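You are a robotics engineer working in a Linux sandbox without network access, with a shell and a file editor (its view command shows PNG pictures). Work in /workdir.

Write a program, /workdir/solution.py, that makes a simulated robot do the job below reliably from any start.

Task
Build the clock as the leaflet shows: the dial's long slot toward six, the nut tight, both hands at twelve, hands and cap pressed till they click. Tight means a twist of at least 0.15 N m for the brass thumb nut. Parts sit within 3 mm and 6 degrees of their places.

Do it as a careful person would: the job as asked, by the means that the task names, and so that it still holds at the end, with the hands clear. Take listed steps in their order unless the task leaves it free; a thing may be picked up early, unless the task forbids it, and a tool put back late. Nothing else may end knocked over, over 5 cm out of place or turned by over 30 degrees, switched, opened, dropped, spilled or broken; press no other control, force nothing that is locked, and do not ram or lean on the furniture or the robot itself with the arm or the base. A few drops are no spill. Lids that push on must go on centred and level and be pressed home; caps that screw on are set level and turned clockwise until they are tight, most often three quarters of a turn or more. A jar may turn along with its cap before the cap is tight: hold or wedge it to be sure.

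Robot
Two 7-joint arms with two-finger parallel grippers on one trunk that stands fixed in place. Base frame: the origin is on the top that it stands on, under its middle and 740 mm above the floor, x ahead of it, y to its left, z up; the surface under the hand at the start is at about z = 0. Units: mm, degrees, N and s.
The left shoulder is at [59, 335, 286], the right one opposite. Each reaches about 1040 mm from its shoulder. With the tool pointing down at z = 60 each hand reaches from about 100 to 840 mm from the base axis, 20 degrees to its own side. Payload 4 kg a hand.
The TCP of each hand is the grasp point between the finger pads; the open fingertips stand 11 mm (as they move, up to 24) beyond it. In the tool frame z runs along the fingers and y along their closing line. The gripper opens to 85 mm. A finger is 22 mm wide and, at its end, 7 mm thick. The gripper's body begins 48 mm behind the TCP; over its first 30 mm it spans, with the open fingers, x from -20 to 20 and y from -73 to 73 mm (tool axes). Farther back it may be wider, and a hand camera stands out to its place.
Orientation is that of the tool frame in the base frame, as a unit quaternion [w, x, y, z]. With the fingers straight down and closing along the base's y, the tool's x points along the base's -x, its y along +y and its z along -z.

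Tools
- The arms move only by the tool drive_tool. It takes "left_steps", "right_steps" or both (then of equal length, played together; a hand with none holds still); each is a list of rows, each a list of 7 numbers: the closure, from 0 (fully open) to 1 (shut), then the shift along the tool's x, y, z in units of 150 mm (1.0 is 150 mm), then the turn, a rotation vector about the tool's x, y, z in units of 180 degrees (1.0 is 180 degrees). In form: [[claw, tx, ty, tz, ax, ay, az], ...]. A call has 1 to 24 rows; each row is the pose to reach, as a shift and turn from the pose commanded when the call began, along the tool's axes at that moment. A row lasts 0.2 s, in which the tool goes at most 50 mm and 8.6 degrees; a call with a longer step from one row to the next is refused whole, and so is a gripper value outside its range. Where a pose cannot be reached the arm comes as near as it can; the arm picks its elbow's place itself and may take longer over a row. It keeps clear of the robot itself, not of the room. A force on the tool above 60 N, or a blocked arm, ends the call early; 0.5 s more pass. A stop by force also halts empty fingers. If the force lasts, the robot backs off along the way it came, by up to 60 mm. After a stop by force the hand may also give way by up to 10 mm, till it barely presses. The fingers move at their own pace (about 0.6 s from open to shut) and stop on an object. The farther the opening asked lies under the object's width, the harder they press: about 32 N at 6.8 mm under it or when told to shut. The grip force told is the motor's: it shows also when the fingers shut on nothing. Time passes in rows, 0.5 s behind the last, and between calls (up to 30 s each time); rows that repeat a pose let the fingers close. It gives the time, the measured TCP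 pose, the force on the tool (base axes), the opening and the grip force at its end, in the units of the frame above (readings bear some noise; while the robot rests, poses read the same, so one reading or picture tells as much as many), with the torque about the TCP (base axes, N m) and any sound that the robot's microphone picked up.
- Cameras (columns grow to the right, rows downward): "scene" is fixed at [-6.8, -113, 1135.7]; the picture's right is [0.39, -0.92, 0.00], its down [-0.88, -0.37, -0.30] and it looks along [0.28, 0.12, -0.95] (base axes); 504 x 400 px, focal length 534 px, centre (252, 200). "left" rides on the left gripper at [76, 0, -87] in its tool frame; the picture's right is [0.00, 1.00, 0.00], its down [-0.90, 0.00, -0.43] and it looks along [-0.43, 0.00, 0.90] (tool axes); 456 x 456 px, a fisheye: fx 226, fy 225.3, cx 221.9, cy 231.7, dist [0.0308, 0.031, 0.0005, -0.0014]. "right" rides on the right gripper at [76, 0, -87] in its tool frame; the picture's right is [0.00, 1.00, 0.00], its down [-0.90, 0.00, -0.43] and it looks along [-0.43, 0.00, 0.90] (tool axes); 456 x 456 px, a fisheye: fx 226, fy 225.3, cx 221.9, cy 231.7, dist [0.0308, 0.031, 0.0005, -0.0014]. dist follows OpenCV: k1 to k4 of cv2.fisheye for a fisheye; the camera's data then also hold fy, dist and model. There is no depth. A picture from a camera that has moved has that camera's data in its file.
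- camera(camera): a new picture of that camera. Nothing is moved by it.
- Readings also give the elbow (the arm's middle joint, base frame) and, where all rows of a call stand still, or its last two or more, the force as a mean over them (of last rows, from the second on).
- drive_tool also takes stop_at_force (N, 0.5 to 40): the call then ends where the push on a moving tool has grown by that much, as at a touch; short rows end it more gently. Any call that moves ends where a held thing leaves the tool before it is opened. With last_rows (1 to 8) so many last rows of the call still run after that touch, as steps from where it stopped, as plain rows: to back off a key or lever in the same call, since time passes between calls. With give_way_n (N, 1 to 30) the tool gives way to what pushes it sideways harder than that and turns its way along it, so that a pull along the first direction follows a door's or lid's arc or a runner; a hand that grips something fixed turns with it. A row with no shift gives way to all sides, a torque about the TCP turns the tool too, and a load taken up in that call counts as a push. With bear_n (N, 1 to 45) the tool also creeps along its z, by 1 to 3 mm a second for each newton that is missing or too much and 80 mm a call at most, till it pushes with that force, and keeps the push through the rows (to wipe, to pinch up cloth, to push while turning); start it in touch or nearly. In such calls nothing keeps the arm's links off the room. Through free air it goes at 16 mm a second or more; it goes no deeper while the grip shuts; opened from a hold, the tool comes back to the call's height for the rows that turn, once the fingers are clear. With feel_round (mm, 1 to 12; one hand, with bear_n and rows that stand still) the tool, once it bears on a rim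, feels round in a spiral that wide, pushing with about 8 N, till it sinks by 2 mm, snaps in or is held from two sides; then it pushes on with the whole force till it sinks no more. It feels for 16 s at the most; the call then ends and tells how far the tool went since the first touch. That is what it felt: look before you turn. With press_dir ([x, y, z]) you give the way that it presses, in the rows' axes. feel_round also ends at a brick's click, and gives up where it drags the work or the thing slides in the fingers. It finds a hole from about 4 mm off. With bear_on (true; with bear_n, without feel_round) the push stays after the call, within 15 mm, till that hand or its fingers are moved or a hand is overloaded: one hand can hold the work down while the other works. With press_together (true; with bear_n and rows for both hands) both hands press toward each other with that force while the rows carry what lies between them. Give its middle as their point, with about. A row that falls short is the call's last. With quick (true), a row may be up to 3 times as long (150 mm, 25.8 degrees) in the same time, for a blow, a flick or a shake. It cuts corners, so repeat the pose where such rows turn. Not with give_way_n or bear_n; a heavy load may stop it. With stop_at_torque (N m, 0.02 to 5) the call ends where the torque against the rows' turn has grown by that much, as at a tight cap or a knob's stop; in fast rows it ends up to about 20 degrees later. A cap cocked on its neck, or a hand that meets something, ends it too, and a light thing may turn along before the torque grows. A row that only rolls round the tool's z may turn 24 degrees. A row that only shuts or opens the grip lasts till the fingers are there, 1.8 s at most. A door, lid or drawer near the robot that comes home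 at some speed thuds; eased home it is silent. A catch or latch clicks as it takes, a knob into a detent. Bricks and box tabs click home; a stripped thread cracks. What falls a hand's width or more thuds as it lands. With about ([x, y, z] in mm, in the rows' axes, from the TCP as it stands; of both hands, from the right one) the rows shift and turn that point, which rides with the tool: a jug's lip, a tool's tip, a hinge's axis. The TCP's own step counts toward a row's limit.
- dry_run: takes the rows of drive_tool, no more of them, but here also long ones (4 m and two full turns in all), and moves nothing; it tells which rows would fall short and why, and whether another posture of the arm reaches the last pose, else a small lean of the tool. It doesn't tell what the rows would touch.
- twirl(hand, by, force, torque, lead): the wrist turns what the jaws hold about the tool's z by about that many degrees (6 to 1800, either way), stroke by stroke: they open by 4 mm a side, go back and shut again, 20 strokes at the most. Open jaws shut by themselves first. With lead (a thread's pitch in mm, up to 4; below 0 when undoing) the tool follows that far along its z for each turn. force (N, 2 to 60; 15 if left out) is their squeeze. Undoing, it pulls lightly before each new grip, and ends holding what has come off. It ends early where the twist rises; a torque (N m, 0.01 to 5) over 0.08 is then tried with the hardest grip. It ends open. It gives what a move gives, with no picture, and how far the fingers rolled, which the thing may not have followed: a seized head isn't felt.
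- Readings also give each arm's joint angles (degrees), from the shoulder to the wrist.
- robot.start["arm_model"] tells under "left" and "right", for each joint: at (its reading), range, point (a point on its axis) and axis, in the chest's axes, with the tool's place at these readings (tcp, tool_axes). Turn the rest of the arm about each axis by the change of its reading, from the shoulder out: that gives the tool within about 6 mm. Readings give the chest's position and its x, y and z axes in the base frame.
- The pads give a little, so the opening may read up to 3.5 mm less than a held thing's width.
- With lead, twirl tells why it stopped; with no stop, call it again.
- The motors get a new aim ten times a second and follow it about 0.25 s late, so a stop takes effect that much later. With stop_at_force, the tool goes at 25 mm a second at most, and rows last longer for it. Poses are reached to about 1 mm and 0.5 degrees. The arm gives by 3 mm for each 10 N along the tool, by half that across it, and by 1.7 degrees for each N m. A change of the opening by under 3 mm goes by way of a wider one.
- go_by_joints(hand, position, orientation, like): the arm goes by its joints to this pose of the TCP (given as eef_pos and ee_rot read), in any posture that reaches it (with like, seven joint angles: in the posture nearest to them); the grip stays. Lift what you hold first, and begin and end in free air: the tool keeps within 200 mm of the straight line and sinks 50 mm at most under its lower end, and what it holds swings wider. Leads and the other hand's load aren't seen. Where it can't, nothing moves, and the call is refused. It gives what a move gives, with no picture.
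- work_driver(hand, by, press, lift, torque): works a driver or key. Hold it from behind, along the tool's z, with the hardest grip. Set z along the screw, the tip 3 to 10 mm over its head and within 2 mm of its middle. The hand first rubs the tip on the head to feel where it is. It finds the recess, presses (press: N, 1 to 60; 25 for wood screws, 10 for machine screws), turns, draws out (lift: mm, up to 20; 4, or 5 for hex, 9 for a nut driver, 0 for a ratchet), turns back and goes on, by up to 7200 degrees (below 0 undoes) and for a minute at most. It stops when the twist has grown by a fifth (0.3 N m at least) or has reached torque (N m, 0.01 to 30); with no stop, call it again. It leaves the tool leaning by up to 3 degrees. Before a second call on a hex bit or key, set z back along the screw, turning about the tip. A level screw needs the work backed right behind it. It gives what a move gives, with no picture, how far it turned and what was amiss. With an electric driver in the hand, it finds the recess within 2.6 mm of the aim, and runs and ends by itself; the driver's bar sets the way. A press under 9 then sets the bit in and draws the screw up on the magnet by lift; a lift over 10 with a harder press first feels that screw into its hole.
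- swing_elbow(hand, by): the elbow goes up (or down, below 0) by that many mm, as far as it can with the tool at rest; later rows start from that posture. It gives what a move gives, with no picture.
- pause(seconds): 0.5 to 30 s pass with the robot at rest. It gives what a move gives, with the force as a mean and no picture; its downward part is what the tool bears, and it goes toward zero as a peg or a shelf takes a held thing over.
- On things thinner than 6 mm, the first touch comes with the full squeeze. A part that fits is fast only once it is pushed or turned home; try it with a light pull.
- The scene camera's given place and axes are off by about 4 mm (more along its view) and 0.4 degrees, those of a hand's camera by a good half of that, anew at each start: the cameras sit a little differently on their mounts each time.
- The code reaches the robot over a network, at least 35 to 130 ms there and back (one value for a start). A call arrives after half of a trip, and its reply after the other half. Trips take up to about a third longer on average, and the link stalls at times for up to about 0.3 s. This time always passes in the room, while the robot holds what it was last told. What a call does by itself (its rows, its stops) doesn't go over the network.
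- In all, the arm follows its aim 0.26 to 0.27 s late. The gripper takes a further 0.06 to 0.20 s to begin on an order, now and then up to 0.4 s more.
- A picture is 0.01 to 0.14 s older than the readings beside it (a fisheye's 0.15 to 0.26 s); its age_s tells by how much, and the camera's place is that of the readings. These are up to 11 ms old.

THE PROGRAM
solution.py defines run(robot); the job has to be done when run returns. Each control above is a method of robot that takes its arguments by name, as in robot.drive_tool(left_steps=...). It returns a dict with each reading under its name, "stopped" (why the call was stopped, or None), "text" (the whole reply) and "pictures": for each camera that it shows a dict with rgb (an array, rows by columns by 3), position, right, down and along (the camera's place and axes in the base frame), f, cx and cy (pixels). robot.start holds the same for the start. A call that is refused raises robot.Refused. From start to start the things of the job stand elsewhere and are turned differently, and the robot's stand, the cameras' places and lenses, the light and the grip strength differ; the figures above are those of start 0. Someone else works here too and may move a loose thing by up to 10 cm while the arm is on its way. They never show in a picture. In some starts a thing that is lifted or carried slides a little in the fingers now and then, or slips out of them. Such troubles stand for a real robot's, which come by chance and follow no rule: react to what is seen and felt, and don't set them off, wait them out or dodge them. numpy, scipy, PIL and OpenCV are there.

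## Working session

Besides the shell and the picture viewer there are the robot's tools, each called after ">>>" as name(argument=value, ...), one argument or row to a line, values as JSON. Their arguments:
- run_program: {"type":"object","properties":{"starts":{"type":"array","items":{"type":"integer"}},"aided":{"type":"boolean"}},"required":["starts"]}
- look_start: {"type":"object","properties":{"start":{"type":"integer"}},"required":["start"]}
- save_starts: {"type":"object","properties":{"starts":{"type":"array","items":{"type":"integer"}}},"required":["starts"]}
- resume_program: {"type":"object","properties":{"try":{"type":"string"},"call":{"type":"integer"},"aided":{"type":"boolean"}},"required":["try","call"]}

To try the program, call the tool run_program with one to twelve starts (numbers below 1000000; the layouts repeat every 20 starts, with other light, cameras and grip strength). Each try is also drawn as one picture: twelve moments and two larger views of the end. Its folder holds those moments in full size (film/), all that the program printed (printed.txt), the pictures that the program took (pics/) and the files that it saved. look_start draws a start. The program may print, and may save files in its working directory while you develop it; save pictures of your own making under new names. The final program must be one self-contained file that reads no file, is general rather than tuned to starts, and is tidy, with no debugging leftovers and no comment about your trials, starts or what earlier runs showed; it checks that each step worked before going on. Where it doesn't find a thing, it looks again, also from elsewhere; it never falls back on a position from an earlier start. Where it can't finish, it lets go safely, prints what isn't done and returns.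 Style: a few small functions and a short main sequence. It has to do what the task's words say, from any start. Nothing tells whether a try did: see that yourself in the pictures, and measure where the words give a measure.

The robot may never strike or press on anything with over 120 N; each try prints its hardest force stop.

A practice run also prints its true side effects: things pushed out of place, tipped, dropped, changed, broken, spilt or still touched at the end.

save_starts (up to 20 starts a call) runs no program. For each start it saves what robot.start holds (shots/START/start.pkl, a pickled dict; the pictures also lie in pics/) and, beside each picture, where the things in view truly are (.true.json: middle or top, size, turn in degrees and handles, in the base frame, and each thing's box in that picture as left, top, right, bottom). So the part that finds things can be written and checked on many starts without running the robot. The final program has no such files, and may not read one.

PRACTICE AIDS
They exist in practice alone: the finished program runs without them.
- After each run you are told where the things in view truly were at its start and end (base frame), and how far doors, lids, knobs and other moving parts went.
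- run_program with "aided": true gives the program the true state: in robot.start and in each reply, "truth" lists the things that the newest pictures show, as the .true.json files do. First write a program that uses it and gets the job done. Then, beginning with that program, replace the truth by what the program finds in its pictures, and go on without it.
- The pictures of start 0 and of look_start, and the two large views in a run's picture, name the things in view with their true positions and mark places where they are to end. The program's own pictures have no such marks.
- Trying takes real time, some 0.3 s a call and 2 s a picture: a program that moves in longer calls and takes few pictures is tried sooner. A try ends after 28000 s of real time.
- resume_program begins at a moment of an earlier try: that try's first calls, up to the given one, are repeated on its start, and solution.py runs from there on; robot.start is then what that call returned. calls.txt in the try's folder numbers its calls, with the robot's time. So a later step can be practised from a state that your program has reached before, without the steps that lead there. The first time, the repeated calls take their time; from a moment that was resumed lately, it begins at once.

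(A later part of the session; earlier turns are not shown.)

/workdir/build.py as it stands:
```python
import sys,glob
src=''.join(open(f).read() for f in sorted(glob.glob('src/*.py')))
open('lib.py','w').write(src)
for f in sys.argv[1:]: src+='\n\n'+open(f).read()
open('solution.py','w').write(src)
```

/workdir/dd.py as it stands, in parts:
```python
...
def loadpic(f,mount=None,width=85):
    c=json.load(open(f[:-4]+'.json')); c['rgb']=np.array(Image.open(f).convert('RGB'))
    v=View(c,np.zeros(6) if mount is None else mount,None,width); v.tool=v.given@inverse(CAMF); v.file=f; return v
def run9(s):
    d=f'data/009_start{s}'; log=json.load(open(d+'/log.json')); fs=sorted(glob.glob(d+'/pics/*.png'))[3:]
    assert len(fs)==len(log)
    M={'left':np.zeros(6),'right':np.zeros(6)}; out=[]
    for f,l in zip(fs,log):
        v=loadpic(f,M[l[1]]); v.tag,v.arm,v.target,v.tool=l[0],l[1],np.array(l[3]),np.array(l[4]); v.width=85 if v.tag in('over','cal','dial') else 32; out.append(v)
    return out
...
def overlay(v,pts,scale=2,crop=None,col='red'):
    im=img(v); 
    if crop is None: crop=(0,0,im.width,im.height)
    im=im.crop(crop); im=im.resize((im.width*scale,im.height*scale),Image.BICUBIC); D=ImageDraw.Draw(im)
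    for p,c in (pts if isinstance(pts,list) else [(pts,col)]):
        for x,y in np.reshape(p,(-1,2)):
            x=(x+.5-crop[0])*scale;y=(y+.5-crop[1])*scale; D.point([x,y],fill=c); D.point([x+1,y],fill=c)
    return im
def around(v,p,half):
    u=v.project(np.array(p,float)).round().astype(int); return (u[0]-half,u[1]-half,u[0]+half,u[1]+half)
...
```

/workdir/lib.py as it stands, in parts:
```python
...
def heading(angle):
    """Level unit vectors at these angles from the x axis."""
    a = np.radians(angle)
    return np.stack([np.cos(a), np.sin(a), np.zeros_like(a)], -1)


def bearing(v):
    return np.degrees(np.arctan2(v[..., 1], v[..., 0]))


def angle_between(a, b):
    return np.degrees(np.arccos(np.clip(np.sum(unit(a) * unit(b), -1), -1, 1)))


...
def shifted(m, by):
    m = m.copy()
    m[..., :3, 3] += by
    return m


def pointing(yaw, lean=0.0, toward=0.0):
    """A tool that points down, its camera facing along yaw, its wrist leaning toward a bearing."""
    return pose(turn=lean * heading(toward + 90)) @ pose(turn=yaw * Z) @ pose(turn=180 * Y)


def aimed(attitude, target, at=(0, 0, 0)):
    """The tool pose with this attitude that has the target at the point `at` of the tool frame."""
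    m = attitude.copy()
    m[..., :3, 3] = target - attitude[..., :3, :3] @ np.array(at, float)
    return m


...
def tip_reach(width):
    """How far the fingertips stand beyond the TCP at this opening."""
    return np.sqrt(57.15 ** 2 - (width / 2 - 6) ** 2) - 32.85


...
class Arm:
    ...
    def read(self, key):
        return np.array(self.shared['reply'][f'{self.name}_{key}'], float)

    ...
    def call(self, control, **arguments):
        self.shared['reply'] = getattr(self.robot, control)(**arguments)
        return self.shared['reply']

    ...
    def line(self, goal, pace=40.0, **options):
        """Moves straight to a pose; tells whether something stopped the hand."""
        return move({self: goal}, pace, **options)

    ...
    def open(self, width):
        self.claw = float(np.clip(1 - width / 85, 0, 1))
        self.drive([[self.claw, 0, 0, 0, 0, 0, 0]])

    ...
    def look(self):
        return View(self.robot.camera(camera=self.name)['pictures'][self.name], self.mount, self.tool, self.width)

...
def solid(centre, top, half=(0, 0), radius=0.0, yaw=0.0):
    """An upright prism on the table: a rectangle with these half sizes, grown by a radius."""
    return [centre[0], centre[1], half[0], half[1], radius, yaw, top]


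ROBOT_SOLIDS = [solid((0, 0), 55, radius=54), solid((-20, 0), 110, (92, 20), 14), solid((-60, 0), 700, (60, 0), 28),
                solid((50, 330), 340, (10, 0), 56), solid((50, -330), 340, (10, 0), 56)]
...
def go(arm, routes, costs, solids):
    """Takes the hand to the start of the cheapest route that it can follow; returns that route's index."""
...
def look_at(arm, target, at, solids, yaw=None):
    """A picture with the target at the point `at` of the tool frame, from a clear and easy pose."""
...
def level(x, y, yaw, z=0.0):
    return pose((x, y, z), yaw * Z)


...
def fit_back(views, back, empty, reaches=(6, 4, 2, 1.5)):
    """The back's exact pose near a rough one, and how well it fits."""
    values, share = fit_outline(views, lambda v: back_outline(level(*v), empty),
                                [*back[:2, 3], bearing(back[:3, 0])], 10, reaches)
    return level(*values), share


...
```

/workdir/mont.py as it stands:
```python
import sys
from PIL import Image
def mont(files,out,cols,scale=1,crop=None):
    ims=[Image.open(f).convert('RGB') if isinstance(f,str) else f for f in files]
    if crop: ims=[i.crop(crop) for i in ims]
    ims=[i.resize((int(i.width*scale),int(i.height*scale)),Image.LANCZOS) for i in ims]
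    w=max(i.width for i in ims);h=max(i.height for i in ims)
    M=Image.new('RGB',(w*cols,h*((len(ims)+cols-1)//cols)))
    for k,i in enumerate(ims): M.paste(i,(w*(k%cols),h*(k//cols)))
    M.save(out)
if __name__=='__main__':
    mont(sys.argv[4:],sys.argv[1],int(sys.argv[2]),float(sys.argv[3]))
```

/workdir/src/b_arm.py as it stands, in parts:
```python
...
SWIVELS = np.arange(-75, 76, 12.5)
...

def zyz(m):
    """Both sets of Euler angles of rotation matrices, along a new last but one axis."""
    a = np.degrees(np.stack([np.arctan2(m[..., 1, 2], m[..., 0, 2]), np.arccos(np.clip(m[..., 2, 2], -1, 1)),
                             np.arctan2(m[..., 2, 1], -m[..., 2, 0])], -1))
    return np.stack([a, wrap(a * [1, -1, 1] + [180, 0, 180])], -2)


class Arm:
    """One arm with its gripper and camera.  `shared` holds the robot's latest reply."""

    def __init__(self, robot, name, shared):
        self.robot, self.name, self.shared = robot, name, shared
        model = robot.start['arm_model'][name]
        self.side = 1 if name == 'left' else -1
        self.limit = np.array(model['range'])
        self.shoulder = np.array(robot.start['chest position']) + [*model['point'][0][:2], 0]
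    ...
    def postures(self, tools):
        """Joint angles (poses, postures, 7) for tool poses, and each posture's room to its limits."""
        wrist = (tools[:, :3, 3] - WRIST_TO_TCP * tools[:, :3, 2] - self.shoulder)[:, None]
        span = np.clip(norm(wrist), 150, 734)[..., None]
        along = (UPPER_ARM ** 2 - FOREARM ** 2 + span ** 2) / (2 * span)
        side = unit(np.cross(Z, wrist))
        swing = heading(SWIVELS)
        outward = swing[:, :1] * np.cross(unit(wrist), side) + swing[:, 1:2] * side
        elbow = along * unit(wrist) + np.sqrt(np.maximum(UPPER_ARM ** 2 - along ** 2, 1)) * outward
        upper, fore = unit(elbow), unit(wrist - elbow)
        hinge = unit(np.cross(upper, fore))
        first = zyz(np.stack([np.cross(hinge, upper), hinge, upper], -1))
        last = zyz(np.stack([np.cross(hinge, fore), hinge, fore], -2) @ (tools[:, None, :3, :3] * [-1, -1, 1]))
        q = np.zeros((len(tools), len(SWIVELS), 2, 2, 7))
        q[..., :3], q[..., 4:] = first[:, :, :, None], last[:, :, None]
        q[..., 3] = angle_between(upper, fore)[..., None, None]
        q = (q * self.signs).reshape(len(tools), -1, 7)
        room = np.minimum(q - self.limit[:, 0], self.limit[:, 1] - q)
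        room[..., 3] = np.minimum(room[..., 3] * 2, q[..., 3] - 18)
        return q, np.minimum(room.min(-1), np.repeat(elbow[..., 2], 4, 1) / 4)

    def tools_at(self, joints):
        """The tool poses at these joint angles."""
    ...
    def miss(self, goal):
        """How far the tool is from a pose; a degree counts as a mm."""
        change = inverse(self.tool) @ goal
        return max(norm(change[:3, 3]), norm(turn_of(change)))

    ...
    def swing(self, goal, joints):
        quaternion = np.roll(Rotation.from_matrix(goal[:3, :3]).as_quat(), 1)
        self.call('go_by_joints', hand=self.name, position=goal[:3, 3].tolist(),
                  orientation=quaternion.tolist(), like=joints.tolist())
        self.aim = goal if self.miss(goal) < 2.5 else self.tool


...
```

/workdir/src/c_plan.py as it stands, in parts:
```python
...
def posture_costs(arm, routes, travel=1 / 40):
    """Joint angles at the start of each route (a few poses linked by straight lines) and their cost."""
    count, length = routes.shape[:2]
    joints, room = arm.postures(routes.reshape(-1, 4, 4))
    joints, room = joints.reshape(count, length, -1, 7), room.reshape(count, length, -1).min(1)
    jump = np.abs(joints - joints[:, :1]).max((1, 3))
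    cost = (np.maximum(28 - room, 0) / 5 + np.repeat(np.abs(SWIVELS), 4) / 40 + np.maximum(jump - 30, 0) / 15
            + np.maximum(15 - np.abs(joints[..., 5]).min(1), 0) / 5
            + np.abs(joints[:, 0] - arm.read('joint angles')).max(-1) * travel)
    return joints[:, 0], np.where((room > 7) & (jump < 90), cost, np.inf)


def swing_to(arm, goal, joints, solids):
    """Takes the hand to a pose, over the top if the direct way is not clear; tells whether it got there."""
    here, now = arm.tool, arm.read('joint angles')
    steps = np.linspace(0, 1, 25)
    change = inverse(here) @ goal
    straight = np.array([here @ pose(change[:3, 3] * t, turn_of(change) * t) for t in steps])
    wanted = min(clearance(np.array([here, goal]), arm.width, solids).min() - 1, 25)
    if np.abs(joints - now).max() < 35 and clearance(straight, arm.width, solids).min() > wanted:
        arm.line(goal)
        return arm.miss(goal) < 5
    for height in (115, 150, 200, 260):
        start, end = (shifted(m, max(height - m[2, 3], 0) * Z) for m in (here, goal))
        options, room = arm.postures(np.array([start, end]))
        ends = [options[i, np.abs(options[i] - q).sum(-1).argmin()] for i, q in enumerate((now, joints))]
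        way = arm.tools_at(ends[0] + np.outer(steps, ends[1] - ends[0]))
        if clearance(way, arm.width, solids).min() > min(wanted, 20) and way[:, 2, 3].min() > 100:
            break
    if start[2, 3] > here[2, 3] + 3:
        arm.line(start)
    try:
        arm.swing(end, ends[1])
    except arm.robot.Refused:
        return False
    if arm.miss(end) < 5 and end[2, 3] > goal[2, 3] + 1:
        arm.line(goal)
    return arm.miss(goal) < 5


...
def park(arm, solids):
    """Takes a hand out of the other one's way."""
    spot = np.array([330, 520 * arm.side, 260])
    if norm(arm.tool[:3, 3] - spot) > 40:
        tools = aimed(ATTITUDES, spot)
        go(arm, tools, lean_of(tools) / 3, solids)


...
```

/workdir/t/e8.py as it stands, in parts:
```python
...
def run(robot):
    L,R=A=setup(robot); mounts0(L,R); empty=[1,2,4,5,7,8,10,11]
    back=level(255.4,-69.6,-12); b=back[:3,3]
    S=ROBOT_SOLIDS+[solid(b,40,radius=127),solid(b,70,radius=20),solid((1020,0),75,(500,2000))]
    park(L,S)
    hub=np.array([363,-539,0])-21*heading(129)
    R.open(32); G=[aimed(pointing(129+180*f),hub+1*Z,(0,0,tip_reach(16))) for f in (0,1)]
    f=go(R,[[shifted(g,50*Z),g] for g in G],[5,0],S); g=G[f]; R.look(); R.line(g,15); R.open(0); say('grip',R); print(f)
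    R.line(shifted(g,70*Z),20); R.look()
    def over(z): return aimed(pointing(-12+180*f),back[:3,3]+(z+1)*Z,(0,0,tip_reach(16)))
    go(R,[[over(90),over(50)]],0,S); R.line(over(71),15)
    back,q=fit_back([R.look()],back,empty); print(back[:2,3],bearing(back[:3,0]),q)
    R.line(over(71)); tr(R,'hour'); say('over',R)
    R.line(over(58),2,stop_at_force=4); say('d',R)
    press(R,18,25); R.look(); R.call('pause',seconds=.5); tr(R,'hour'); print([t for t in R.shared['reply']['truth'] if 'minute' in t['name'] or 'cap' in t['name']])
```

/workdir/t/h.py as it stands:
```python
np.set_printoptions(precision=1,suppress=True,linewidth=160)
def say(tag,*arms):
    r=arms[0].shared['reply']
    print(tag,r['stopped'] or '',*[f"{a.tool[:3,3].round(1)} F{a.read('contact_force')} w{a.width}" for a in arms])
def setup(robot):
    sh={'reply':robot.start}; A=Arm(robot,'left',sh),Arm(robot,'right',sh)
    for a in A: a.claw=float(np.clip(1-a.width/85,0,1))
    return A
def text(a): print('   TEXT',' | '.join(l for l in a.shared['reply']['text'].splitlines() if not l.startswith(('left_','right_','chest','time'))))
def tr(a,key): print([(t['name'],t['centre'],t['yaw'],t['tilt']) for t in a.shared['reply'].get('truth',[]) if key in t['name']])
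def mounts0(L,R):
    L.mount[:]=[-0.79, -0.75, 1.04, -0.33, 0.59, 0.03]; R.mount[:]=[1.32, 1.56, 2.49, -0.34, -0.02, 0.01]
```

```bash
cd /workdir && sed -i 's/    except arm.robot.Refused:$/    except arm.robot.Refused as why:\n        print("REFUSED", why, now.round(), ends[1].round())  # DEBUG/' src/c_plan.py && python3 - <<'EOF'
s=open('t/e8.py').read()
a=s.index("    park(L,S)"); b=s.index("    def over(z)")
s=s[:a]+"    f=1; R.claw=1\n"+s[b:]
open('t/e8.py','w').write(s)
EOF
python3 build.py t/h.py t/e8.py
```

```text
(no output)
```

>>> resume_program(
  try="021_start0",
  call=248,
  aided=true,
)

```text
start 0: the program crashed; ended at 494 s after 6 calls; force stops 0; side effects: clock hour is still touched; picture: runs/022_start0/film.png
truly, at the start (base frame, mm): oak clock back middle [266.0, -74.0, 33.0], turned -98.0 degrees; orange glass bead middle [374.0, 392.0, 10.0], turned -69.0 degrees; green glass bead middle [417.0, 334.0, 10.0], turned 152.0 degrees; green glass bead middle [120.0, 146.0, 10.0], turned 112.0 degrees; blue glass bead middle [445.0, 139.0, 19.0], turned -90.0 degrees; green glass bead middle [209.0, 229.0, 10.0], turned 162.0 degrees; green glass bead middle [486.0, 57.0, 10.0], turned 160.0 degrees; blue glass bead middle [387.0, 271.0, 19.0], turned -90.0 degrees; green glass bead middle [208.0, 138.0, 10.0], turned 48.0 degrees; green glass bead middle [307.0, 329.0, 10.0], turned -13.0 degrees; blue glass bead middle [193.0, 288.0, 10.0], turned 42.0 degrees; green glass bead middle [247.0, 332.0, 10.0], turned 88.0 degrees; green glass bead middle [288.0, 391.0, 10.0], turned 4.0 degrees; sand dollar dial middle [413.0, -395.0, 38.0], turned -90.0 degrees; brass thumb nut middle [429.0, -253.0, 17.0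], turned 113.0 degrees; short hour hand middle [363.0, -539.0, 3.0], turned 39.0 degrees
truly, at the end (base frame, mm): oak clock back middle [269.0, -71.0, 33.0], turned -102.0 degrees; orange glass bead middle [355.0, -90.0, 25.0], turned -81.0 degrees; green glass bead middle [277.0, 29.0, 25.0], turned 49.0 degrees; green glass bead middle [120.0, 146.0, 10.0], turned 112.0 degrees; blue glass bead middle [158.0, -47.0, 25.0], turned -119.0 degrees; green glass bead middle [209.0, 229.0, 10.0], turned 162.0 degrees; green glass bead middle [486.0, 57.0, 10.0], turned 160.0 degrees; blue glass bead middle [236.0, -166.0, 25.0], turned 168.0 degrees; green glass bead middle [208.0, 138.0, 10.0], turned 48.0 degrees; green glass bead middle [307.0, 329.0, 10.0], turned -13.0 degrees; blue glass bead middle [193.0, 288.0, 10.0], turned 42.0 degrees; green glass bead middle [247.0, 332.0, 10.0], turned 88.0 degrees; green glass bead middle [288.0, 391.0, 10.0], turned 4.0 degrees; sand dollar dial middle [256.0, -69.0, 36.0], turned -93.0 degrees; brass thumb nut middle [256.0, -69.0, 42.0], turned 97.0 degrees; short hour hand middle [362.0, -539.0, 93.0], turned 39.0 degrees
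REFUSED it found no way there; nothing moved [-66.  36. -43. 114.  35.  44. 131.] [ -79.  -37. -111.  125.  -46.   51.  -15.]
REFUSED it found no way there; nothing moved [-67.  34. -45. 112.  33.  47. 133.] [ -79.  -37. -111.  125.  -46.   51.  -15.]
REFUSED it found no way there; nothing moved [-67.  34. -45. 112.  33.  47. 133.] [ -79.  -37. -111.  125.  -46.   51.  -15.]
REFUSED it found no way there; nothing moved [-67.  34. -45. 112.  33.  47. 133.] [ -79.  -37. -111.  125.  -46.   51.  -15.]
REFUSED it found no way there; nothing moved [-67.  34. -45. 112.  33.  47. 133.] [ -79.  -37. -111.  125.  -46.   51.  -15.]
Traceback (most recent call last):
  File "solution.py", line 639, in run
    go(R,[[over(90),over(50)]],0,S); R.line(over(71),15)
    ~~^^^^^^^^^^^^^^^^^^^^^^^^^^^^^
  File "solution.py", line 432, in go
    raise Trouble(f'the {arm.name} hand cannot get there')
<run_path>.Trouble: the right hand cannot get there
```

```bash
cd /workdir && python3 - <<'EOF'
s=open('src/b_arm.py').read()
a=s.index("def zyz(m):"); b=s.index("class Arm:")
s=s[:a]+'''def zyz(m):
    """The Euler angles of rotation matrices."""
    return np.degrees(np.stack([np.arctan2(m[..., 1, 2], m[..., 0, 2]), np.arccos(np.clip(m[..., 2, 2], -1, 1)),
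                                np.arctan2(m[..., 2, 1], -m[..., 2, 0])], -1))


'''+s[b:]
a=s.index("        q = np.zeros((len(tools), len(SWIVELS)"); b=s.index("        room = np.minimum(q - self.limit")
s=s[:a]+"        q = np.concatenate([first, angle_between(upper, fore)[..., None], last], -1) * self.signs\n"+s[b:]
s=s.replace("np.minimum(room.min(-1), np.repeat(elbow[..., 2], 4, 1) / 4)","np.minimum(room.min(-1), elbow[..., 2] / 4)")
open('src/b_arm.py','w').write(s)
s=open('src/c_plan.py').read()
s=s.replace("np.repeat(np.abs(SWIVELS), 4) / 40","np.abs(SWIVELS) / 40")
a=s.index("    try:\n        arm.swing(end"); b=s.index("    if arm.miss(end) < 5 and")
s=s[:a]+'''    for legs in (1, 3):
        try:
            for q in np.linspace(arm.read('joint angles'), ends[1], legs + 1)[1:-1]:
                arm.swing(arm.tools_at(q[None])[0], q)
            arm.swing(end, ends[1])
            break
        except arm.robot.Refused as why:
            print("REFUSED", legs, why, now.round(), ends[1].round())  # DEBUG
            continue
'''+s[b:]
open('src/c_plan.py','w').write(s)
EOF
python3 build.py t/h.py t/e8.py
```

```text
(no output)
```

>>> resume_program(
  try="021_start0",
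  call=248,
  aided=true,
)

```text
start 0: the program ran to its end; ended at 523 s after 27 calls; force stops 0; side effects: clock nut is still touched; clock hour is still touched; picture: runs/023_start0/film.png
truly, at the start (base frame, mm): oak clock back middle [266.0, -74.0, 33.0], turned -98.0 degrees; orange glass bead middle [374.0, 392.0, 10.0], turned -69.0 degrees; green glass bead middle [417.0, 334.0, 10.0], turned 152.0 degrees; green glass bead middle [120.0, 146.0, 10.0], turned 112.0 degrees; blue glass bead middle [445.0, 139.0, 19.0], turned -90.0 degrees; green glass bead middle [209.0, 229.0, 10.0], turned 162.0 degrees; green glass bead middle [486.0, 57.0, 10.0], turned 160.0 degrees; blue glass bead middle [387.0, 271.0, 19.0], turned -90.0 degrees; green glass bead middle [208.0, 138.0, 10.0], turned 48.0 degrees; green glass bead middle [307.0, 329.0, 10.0], turned -13.0 degrees; blue glass bead middle [193.0, 288.0, 10.0], turned 42.0 degrees; green glass bead middle [247.0, 332.0, 10.0], turned 88.0 degrees; green glass bead middle [288.0, 391.0, 10.0], turned 4.0 degrees; sand dollar dial middle [413.0, -395.0, 38.0], turned -90.0 degrees; brass thumb nut middle [429.0, -253.0, 17.0], turned 113.0 degrees; short hour hand middle [363.0, -539.0, 3.0], turned 39.0 degrees
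truly, at the end (base frame, mm): oak clock back middle [268.0, -72.0, 33.0], turned -102.0 degrees; orange glass bead middle [354.0, -90.0, 25.0], turned -81.0 degrees; green glass bead middle [277.0, 28.0, 25.0], turned 49.0 degrees; green glass bead middle [120.0, 146.0, 10.0], turned 112.0 degrees; blue glass bead middle [157.0, -47.0, 25.0], turned -119.0 degrees; green glass bead middle [209.0, 229.0, 10.0], turned 162.0 degrees; green glass bead middle [486.0, 57.0, 10.0], turned 160.0 degrees; blue glass bead middle [235.0, -166.0, 25.0], turned 168.0 degrees; green glass bead middle [208.0, 138.0, 10.0], turned 48.0 degrees; green glass bead middle [307.0, 329.0, 10.0], turned -13.0 degrees; blue glass bead middle [193.0, 288.0, 10.0], turned 42.0 degrees; green glass bead middle [247.0, 332.0, 10.0], turned 88.0 degrees; green glass bead middle [288.0, 391.0, 10.0], turned 4.0 degrees; sand dollar dial middle [255.0, -69.0, 36.0], turned -93.0 degrees; brass thumb nut middle [256.0, -69.0, 42.0], turned 97.0 degrees; short hour hand middle [277.0, -69.0, 51.0], turned -90.0 degrees
[255.9 -69.1] -12.21601797014786 0.9866666666666667
[('short hour hand', [276.0, -69.0, 73.0], -91.0, 1)]
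over  [255.  -69.1  95.6] F[ 0.4  0.3 -0.7] w16.0
d  [255.7 -69.4  83.2] F[ 0.1  0.  -0.2] w16.0
    foot 56.8 [255.5 -69.3] [-0.6  0.3  0.2] {} 
    foot 56.0 [255.6 -69.3] [-1.1  0.1  0.4] {} 
    foot 54.8 [255.5 -69.3] [-1.2 -0.1 -0.5] {} 
    foot 54.5 [255.6 -69. ] [0.5 1.1 2.8] {} 
    foot 54.5 [255.6 -69. ] [0.4 0.2 3.1] {} 
    foot 52.5 [256.2 -68.7] [0.9 1.3 0.1] {} 
    foot 51.7 [256.3 -68.7] [1.9 1.6 1.4] {} 
    foot 50.6 [256.1 -68.7] [1.9 1.4 0.4] {} 
    foot 49.7 [256.4 -68.9] [0.6 0.9 0. ] {} 
    foot 48.7 [256.  -68.7] [2.6 0.8 2.5] {} 
    foot 48.0 [255.8 -69.1] [ 0.3 -0.8  2.9] {'heard': 'snap'} 
    foot 47.9 [255.8 -69.1] [0.3 0.2 7.3] {} 
    foot 47.9 [255.8 -69.1] [-0.3  0.9  9.1] {} 
    foot 47.9 [255.8 -69.1] [ 0.1 -1.6 11.9] {} 
    foot 47.8 [255.8 -69.1] [-0.6 -0.6 14. ] {} 
    foot 47.6 [255.8 -69.1] [-0.2 -1.4 15.4] {} 
    foot 47.0 [255.7 -69. ] [ 0.8 -1.9 15.4] {} 
    foot 45.9 [255.6 -69.1] [ 0.4 -1.8 18. ] {'heard': 'pop'} 
   TEXT right joints allow a turn about the tool's z of: [180.0, -310.0] | heard: pop
[('short hour hand', [277.0, -69.0, 51.0], -90.0, 0)]
[]
```

```bash
cd /workdir
ls runs/021_start0/pics runs/023_start0/pics | grep png; python3 -c "
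from dd import *
fs=sorted(glob.glob('runs/021_start0/pics/*right.png'))[-2:]+sorted(glob.glob('runs/023_start0/pics/*right.png'))[-2:]
mont([overlay(loadpic(f),[],3,(150,130,295,310)) for f in fs],'v/a.png',4)
"; tail -12 runs/023_start0/calls.txt
```

```text
284_right.png
288_right.png
290_right.png
295_right.png
317_right.png
264 514.5 s drive_tool
265 515.2 s drive_tool
266 516.0 s drive_tool
267 516.9 s drive_tool
268 517.7 s drive_tool
269 518.5 s drive_tool
270 519.3 s drive_tool
271 520.1 s drive_tool
272 520.9 s drive_tool
273 521.6 s drive_tool
274 521.7 s camera
275 522.8 s pause
```

View /workdir/v/a.png

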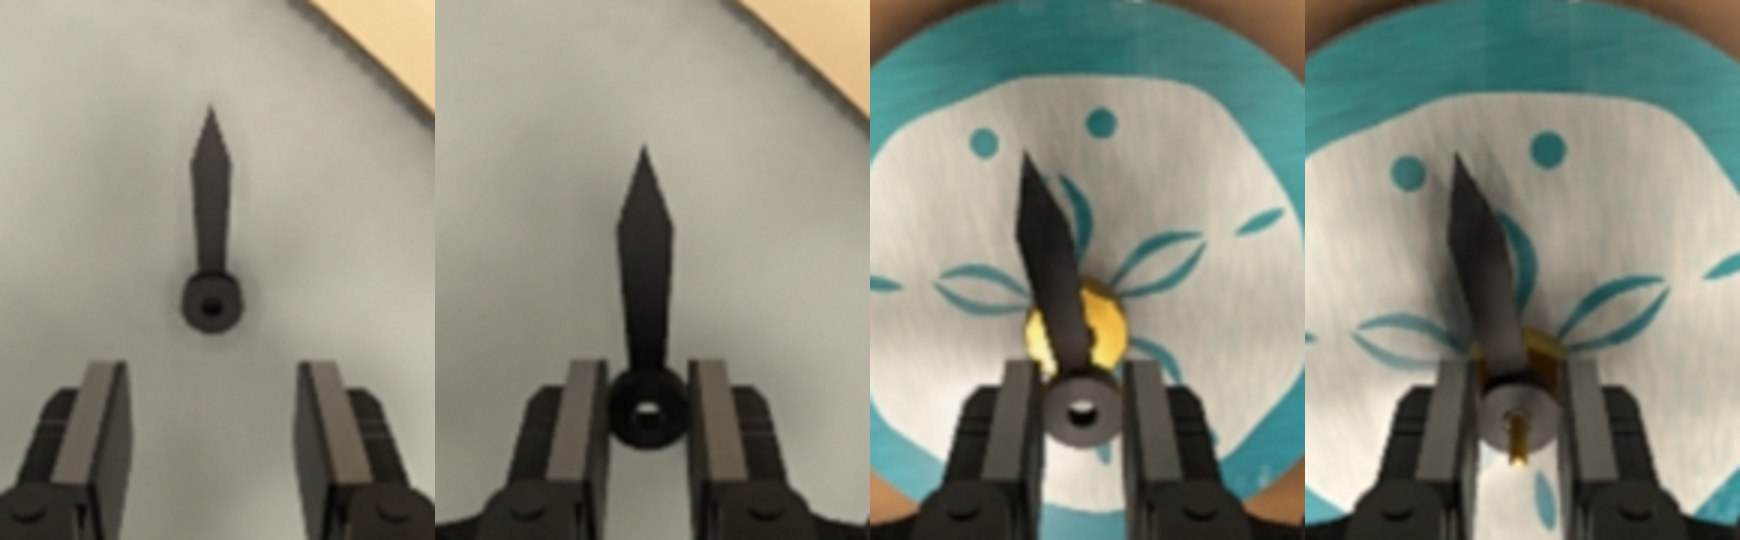

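```bash
cd /workdir && cat > t/e9.py <<'EOF'
def press(R,n,limit,off,step=1):
    for j in range(n):
        R.line(shifted(R.aim,-step*Z),1); t=R.tool; r=R.shared['reply']
        print('    foot',round(t[2,3]-tip_reach(16)-off,1),t[:2,3],R.read('contact_force'),r.get('heard',''),r['stopped'] or '')
        if R.read('contact_force')[2]>limit or r.get('heard'): break
def run(robot):
    L,R=A=setup(robot); mounts0(L,R); empty=[1,2,4,5,7,8,10,11]
    back=level(255.4,-69.6,-12); b=back[:3,3]
    S=ROBOT_SOLIDS+[solid(b,40,radius=127),solid(b,70,radius=20),solid((1020,0),75,(500,2000))]
    R.open(28); R.line(shifted(R.aim,50*Z),20); tr(R,'hour')
    look_at(R,np.array([330,-300,12]),(40,0,90),S); R.call('pause',seconds=.5)
    T=[t for t in R.shared['reply']['truth'] if 'minute' in t['name'] or 'cap' in t['name']]; print(T)
    for name in('minute','cap'):
        t=[t for t in T if name in t['name']]
        if name=='minute': hub=np.array([329,-266,12])-((t[0]['size'][1] if t else 85)/2-7.5)*heading(34); off=1
        else: hub=np.array([345,-321,12]); off=2
        R.open(32); G=[aimed(pointing(34+180*f),hub+off*Z,(0,0,tip_reach(16))) for f in (0,1)]
        f=go(R,[[shifted(g,50*Z),g] for g in G],[5,0],S); g=G[f]; R.look(); R.line(g,15); R.open(0); say('grip',R); print(f)
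        R.line(shifted(g,70*Z),20); R.look()
        def over(z): return aimed(pointing(-12+180*f),back[:3,3]+(z+off)*Z,(0,0,tip_reach(16)))
        go(R,[[over(90),over(50)]],0,S); R.line(over(71),15)
        back,q=fit_back([R.look()],back,empty); print(back[:2,3],bearing(back[:3,0]),q)
        R.line(over(69)); tr(R,name); say('over',R)
        press(R,18,14,off); R.look(); R.open(28); R.line(shifted(R.aim,40*Z),20); R.look(); R.call('pause',seconds=.5); tr(R,name); tr(R,'hand')
EOF
python3 build.py t/h.py t/e9.py
```

```text
(no output)
```

>>> resume_program(
  try="023_start0",
  call=266,
  aided=true,
)

```text
start 0: the program crashed; ended at 525 s after 7 calls; force stops 0; side effects: none; picture: runs/024_start0/film.png
truly, at the start (base frame, mm): oak clock back middle [266.0, -74.0, 33.0], turned -98.0 degrees; orange glass bead middle [374.0, 392.0, 10.0], turned -69.0 degrees; green glass bead middle [417.0, 334.0, 10.0], turned 152.0 degrees; green glass bead middle [120.0, 146.0, 10.0], turned 112.0 degrees; blue glass bead middle [445.0, 139.0, 19.0], turned -90.0 degrees; green glass bead middle [209.0, 229.0, 10.0], turned 162.0 degrees; green glass bead middle [486.0, 57.0, 10.0], turned 160.0 degrees; blue glass bead middle [387.0, 271.0, 19.0], turned -90.0 degrees; green glass bead middle [208.0, 138.0, 10.0], turned 48.0 degrees; green glass bead middle [307.0, 329.0, 10.0], turned -13.0 degrees; blue glass bead middle [193.0, 288.0, 10.0], turned 42.0 degrees; green glass bead middle [247.0, 332.0, 10.0], turned 88.0 degrees; green glass bead middle [288.0, 391.0, 10.0], turned 4.0 degrees; sand dollar dial middle [413.0, -395.0, 38.0], turned -90.0 degrees; brass thumb nut middle [429.0, -253.0, 17.0], turned 113.0 degrees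; short hour hand middle [363.0, -539.0, 3.0], turned 39.0 degrees
truly, at the end (base frame, mm): oak clock back middle [268.0, -71.0, 33.0], turned -102.0 degrees; green glass bead middle [277.0, 28.0, 25.0], turned 49.0 degrees; green glass bead middle [120.0, 146.0, 10.0], turned 112.0 degrees; blue glass bead middle [158.0, -47.0, 25.0], turned -119.0 degrees; green glass bead middle [209.0, 229.0, 10.0], turned 162.0 degrees; green glass bead middle [486.0, 57.0, 10.0], turned 160.0 degrees; blue glass bead middle [236.0, -166.0, 25.0], turned 168.0 degrees; green glass bead middle [208.0, 138.0, 10.0], turned 48.0 degrees; green glass bead middle [307.0, 329.0, 10.0], turned -13.0 degrees; blue glass bead middle [193.0, 288.0, 10.0], turned 42.0 degrees; green glass bead middle [247.0, 332.0, 10.0], turned 88.0 degrees; green glass bead middle [288.0, 391.0, 10.0], turned 4.0 degrees; sand dollar dial middle [256.0, -69.0, 36.0], turned -93.0 degrees; brass thumb nut middle [256.0, -69.0, 42.0], turned 97.0 degrees; short hour hand middle [277.0, -73.0, 51.0], turned -102.0 degrees; long minute hand middle [329.0, -266.0, 15.0], turned -56.0 degrees
[('short hour hand', [277.0, -73.0, 51.0], -102.0, 0)]
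[]
Traceback (most recent call last):
  File "solution.py", line 644, in run
    f=go(R,[[shifted(g,50*Z),g] for g in G],[5,0],S); g=G[f]; R.look(); R.line(g,15); R.open(0); say('grip',R); print(f)
  File "solution.py", line 432, in go
    raise Trouble(f'the {arm.name} hand cannot get there')
<run_path>.Trouble: the right hand cannot get there
```

```bash
cd /workdir && python3 - <<'EOF'
s=open('t/e9.py').read()
s=s.replace("    look_at(R,np.array([330,-300,12]),(40,0,90),S); R.call('pause',seconds=.5)\n","    park(R,S); R=L; back=level(256.3,-69.3,-12)\n    look_at(R,np.array([330,-300,12]),(40,0,90),S); R.call('pause',seconds=.5)\n")
open('t/e9.py','w').write(s)
EOF
python3 build.py t/h.py t/e9.py
```

```text
(no output)
```

>>> resume_program(
  try="023_start0",
  call=266,
  aided=true,
)

```text
start 0: the program crashed; ended at 568 s after 41 calls; force stops 0; side effects: none; picture: runs/025_start0/film.png
truly, at the start (base frame, mm): oak clock back middle [266.0, -74.0, 33.0], turned -98.0 degrees; orange glass bead middle [374.0, 392.0, 10.0], turned -69.0 degrees; green glass bead middle [417.0, 334.0, 10.0], turned 152.0 degrees; green glass bead middle [120.0, 146.0, 10.0], turned 112.0 degrees; blue glass bead middle [445.0, 139.0, 19.0], turned -90.0 degrees; green glass bead middle [209.0, 229.0, 10.0], turned 162.0 degrees; green glass bead middle [486.0, 57.0, 10.0], turned 160.0 degrees; blue glass bead middle [387.0, 271.0, 19.0], turned -90.0 degrees; green glass bead middle [208.0, 138.0, 10.0], turned 48.0 degrees; green glass bead middle [307.0, 329.0, 10.0], turned -13.0 degrees; blue glass bead middle [193.0, 288.0, 10.0], turned 42.0 degrees; green glass bead middle [247.0, 332.0, 10.0], turned 88.0 degrees; green glass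 bead middle [288.0, 391.0, 10.0], turned 4.0 degrees; sand dollar dial middle [413.0, -395.0, 38.0], turned -90.0 degrees; brass thumb nut middle [429.0, -253.0, 17.0], turned 113.0 degrees; short hour hand middle [363.0, -539.0, 3.0], turned 39.0 degrees
truly, at the end (base frame, mm): oak clock back middle [268.0, -71.0, 33.0], turned -102.0 degrees; orange glass bead middle [354.0, -90.0, 25.0], turned -81.0 degrees; green glass bead middle [277.0, 28.0, 25.0], turned 49.0 degrees; green glass bead middle [120.0, 146.0, 10.0], turned 112.0 degrees; blue glass bead middle [158.0, -47.0, 25.0], turned -119.0 degrees; green glass bead middle [209.0, 229.0, 10.0], turned 162.0 degrees; green glass bead middle [486.0, 57.0, 10.0], turned 160.0 degrees; blue glass bead middle [236.0, -166.0, 25.0], turned 168.0 degrees; green glass bead middle [208.0, 138.0, 10.0], turned 48.0 degrees; green glass bead middle [307.0, 329.0, 10.0], turned -13.0 degrees; blue glass bead middle [193.0, 288.0, 10.0], turned 42.0 degrees; green glass bead middle [247.0, 332.0, 10.0], turned 88.0 degrees; green glass bead middle [288.0, 391.0, 10.0], turned 4.0 degrees; sand dollar dial middle [256.0, -69.0, 36.0], turned -93.0 degrees; brass thumb nut middle [256.0, -69.0, 42.0], turned 97.0 degrees; short hour hand middle [277.0, -73.0, 51.0], turned -102.0 degrees
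[('short hour hand', [277.0, -73.0, 51.0], -102.0, 0)]
[]
grip  [ 300.1 -286.    37.4] F[0.9 0.7 0.2] w16.3
1
[256.1 -69.3] -12.124945682357827 1.0
[]
over  [256.4 -69.3  94.9] F[-0.4  0.2 -0.2] w16.3
    foot 68.3 [256.3 -69.2] [0.1 0.  0.1]  
    foot 67.4 [256.4 -69. ] [-0.2  0.2  0.6]  
    foot 66.3 [256.5 -69.3] [-0.5  0.3  0.5]  
    foot 66.2 [256.5 -69.3] [-0.1 -0.5  2.4]  
    foot 66.2 [256.5 -69.5] [0.1 0.2 4.6]  
    foot 66.1 [256.7 -69.7] [-0.8  0.6  6. ]  
    foot 65.7 [256.9 -70.1] [-0.2  0.7  7.1]  
    foot 65.7 [256.9 -70.4] [0.4 1.  8.1]  
    foot 65.2 [257.1 -70.6] [1.6 1.  8.9]  
    foot 64.8 [257.6 -70.8] [1.1 0.  8.9]  
    foot 63.5 [258.3 -71.1] [ 1.6  0.4 11.1]  
    foot 63.4 [258.5 -71.3] [ 2.9  0.2 10.8]  
    foot 63.2 [258.8 -71.6] [ 3.3 -0.2 12.7]  
    foot 63.0 [259.2 -72. ] [ 2.5  1.  14.5]  
[]
[('short hour hand', [277.0, -73.0, 51.0], -102.0, 0)]
Traceback (most recent call last):
  File "solution.py", line 645, in run
    f=go(R,[[shifted(g,50*Z),g] for g in G],[5,0],S); g=G[f]; R.look(); R.line(g,15); R.open(0); say('grip',R); print(f)
  File "solution.py", line 432, in go
    raise Trouble(f'the {arm.name} hand cannot get there')
<run_path>.Trouble: the left hand cannot get there
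```

```bash
cd /workdir && python3 -c "
from dd import *
fs=sorted(glob.glob('runs/025_start0/pics/*left.png'))[-5:]
mont([overlay(loadpic(f),[],2,(132,50,312,310)) for f in fs],'v/a.png',5)
print(fs)
"; grep -n camera runs/025_start0/calls.txt | tail -6
```

```text
['runs/025_start0/pics/322_left.png', 'runs/025_start0/pics/327_left.png', 'runs/025_start0/pics/331_left.png', 'runs/025_start0/pics/347_left.png', 'runs/025_start0/pics/350_left.png']
272:272 528.8 s camera
278:278 541.4 s camera
282:282 545.2 s camera
286:286 550.5 s camera
302:302 562.8 s camera
305:305 566.4 s camera
```

View /workdir/v/a.png

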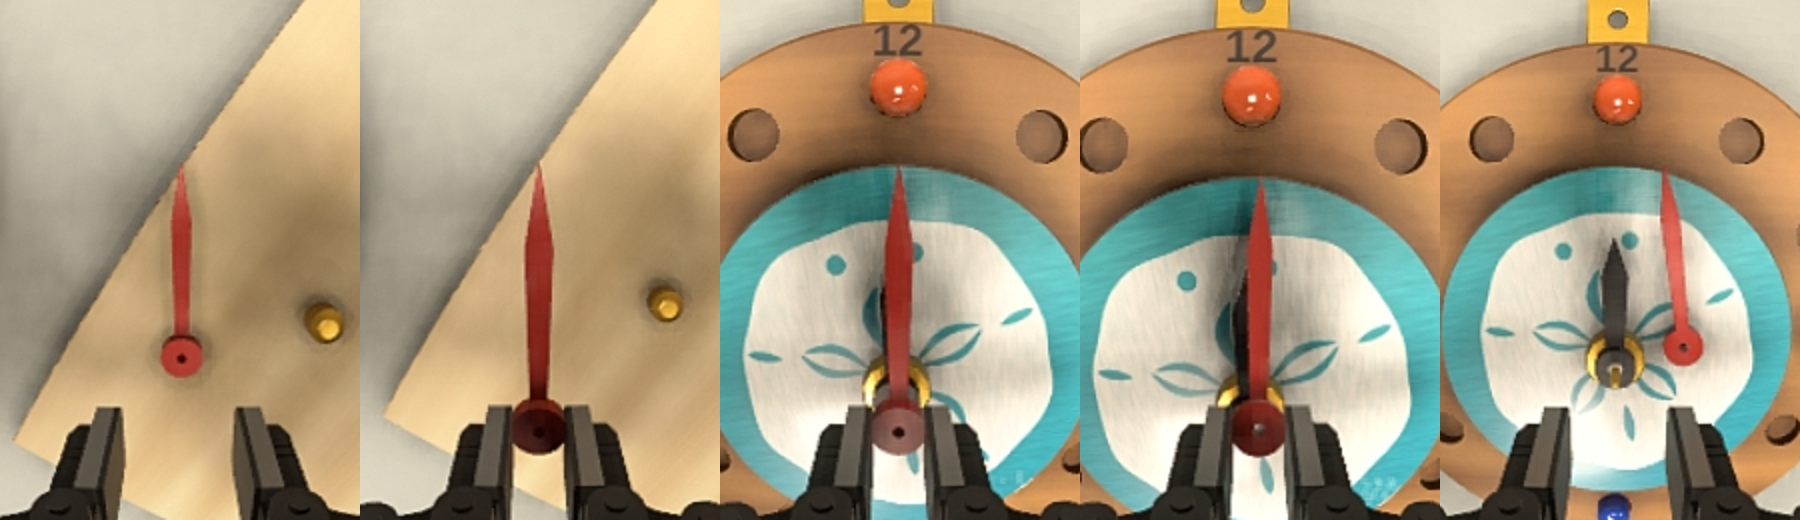

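```bash
cd /workdir
mkdir -p data/x && cp runs/025_start0/pics/3[2-5]*_left.* runs/021_start0/pics/*right.* runs/023_start0/pics/*right.* runs/018_start0/pics/197* data/x/
python3 -c "
from dd import *
o=[]
for s in (0,17,15,18):
  V=run9(s)
  for tag,h in (('cap',26),('nut',26)):
    o+=[overlay(v,[],5,around(v,v.target,h)) for v in V if v.tag==tag][:2]
  o+=[overlay(v,[],5,around(v,v.target,26)) for v in V if v.tag in('green','blue','orange')][:2]
mont(o,'v/a.png',6)
"
```

```text
(no output)
```

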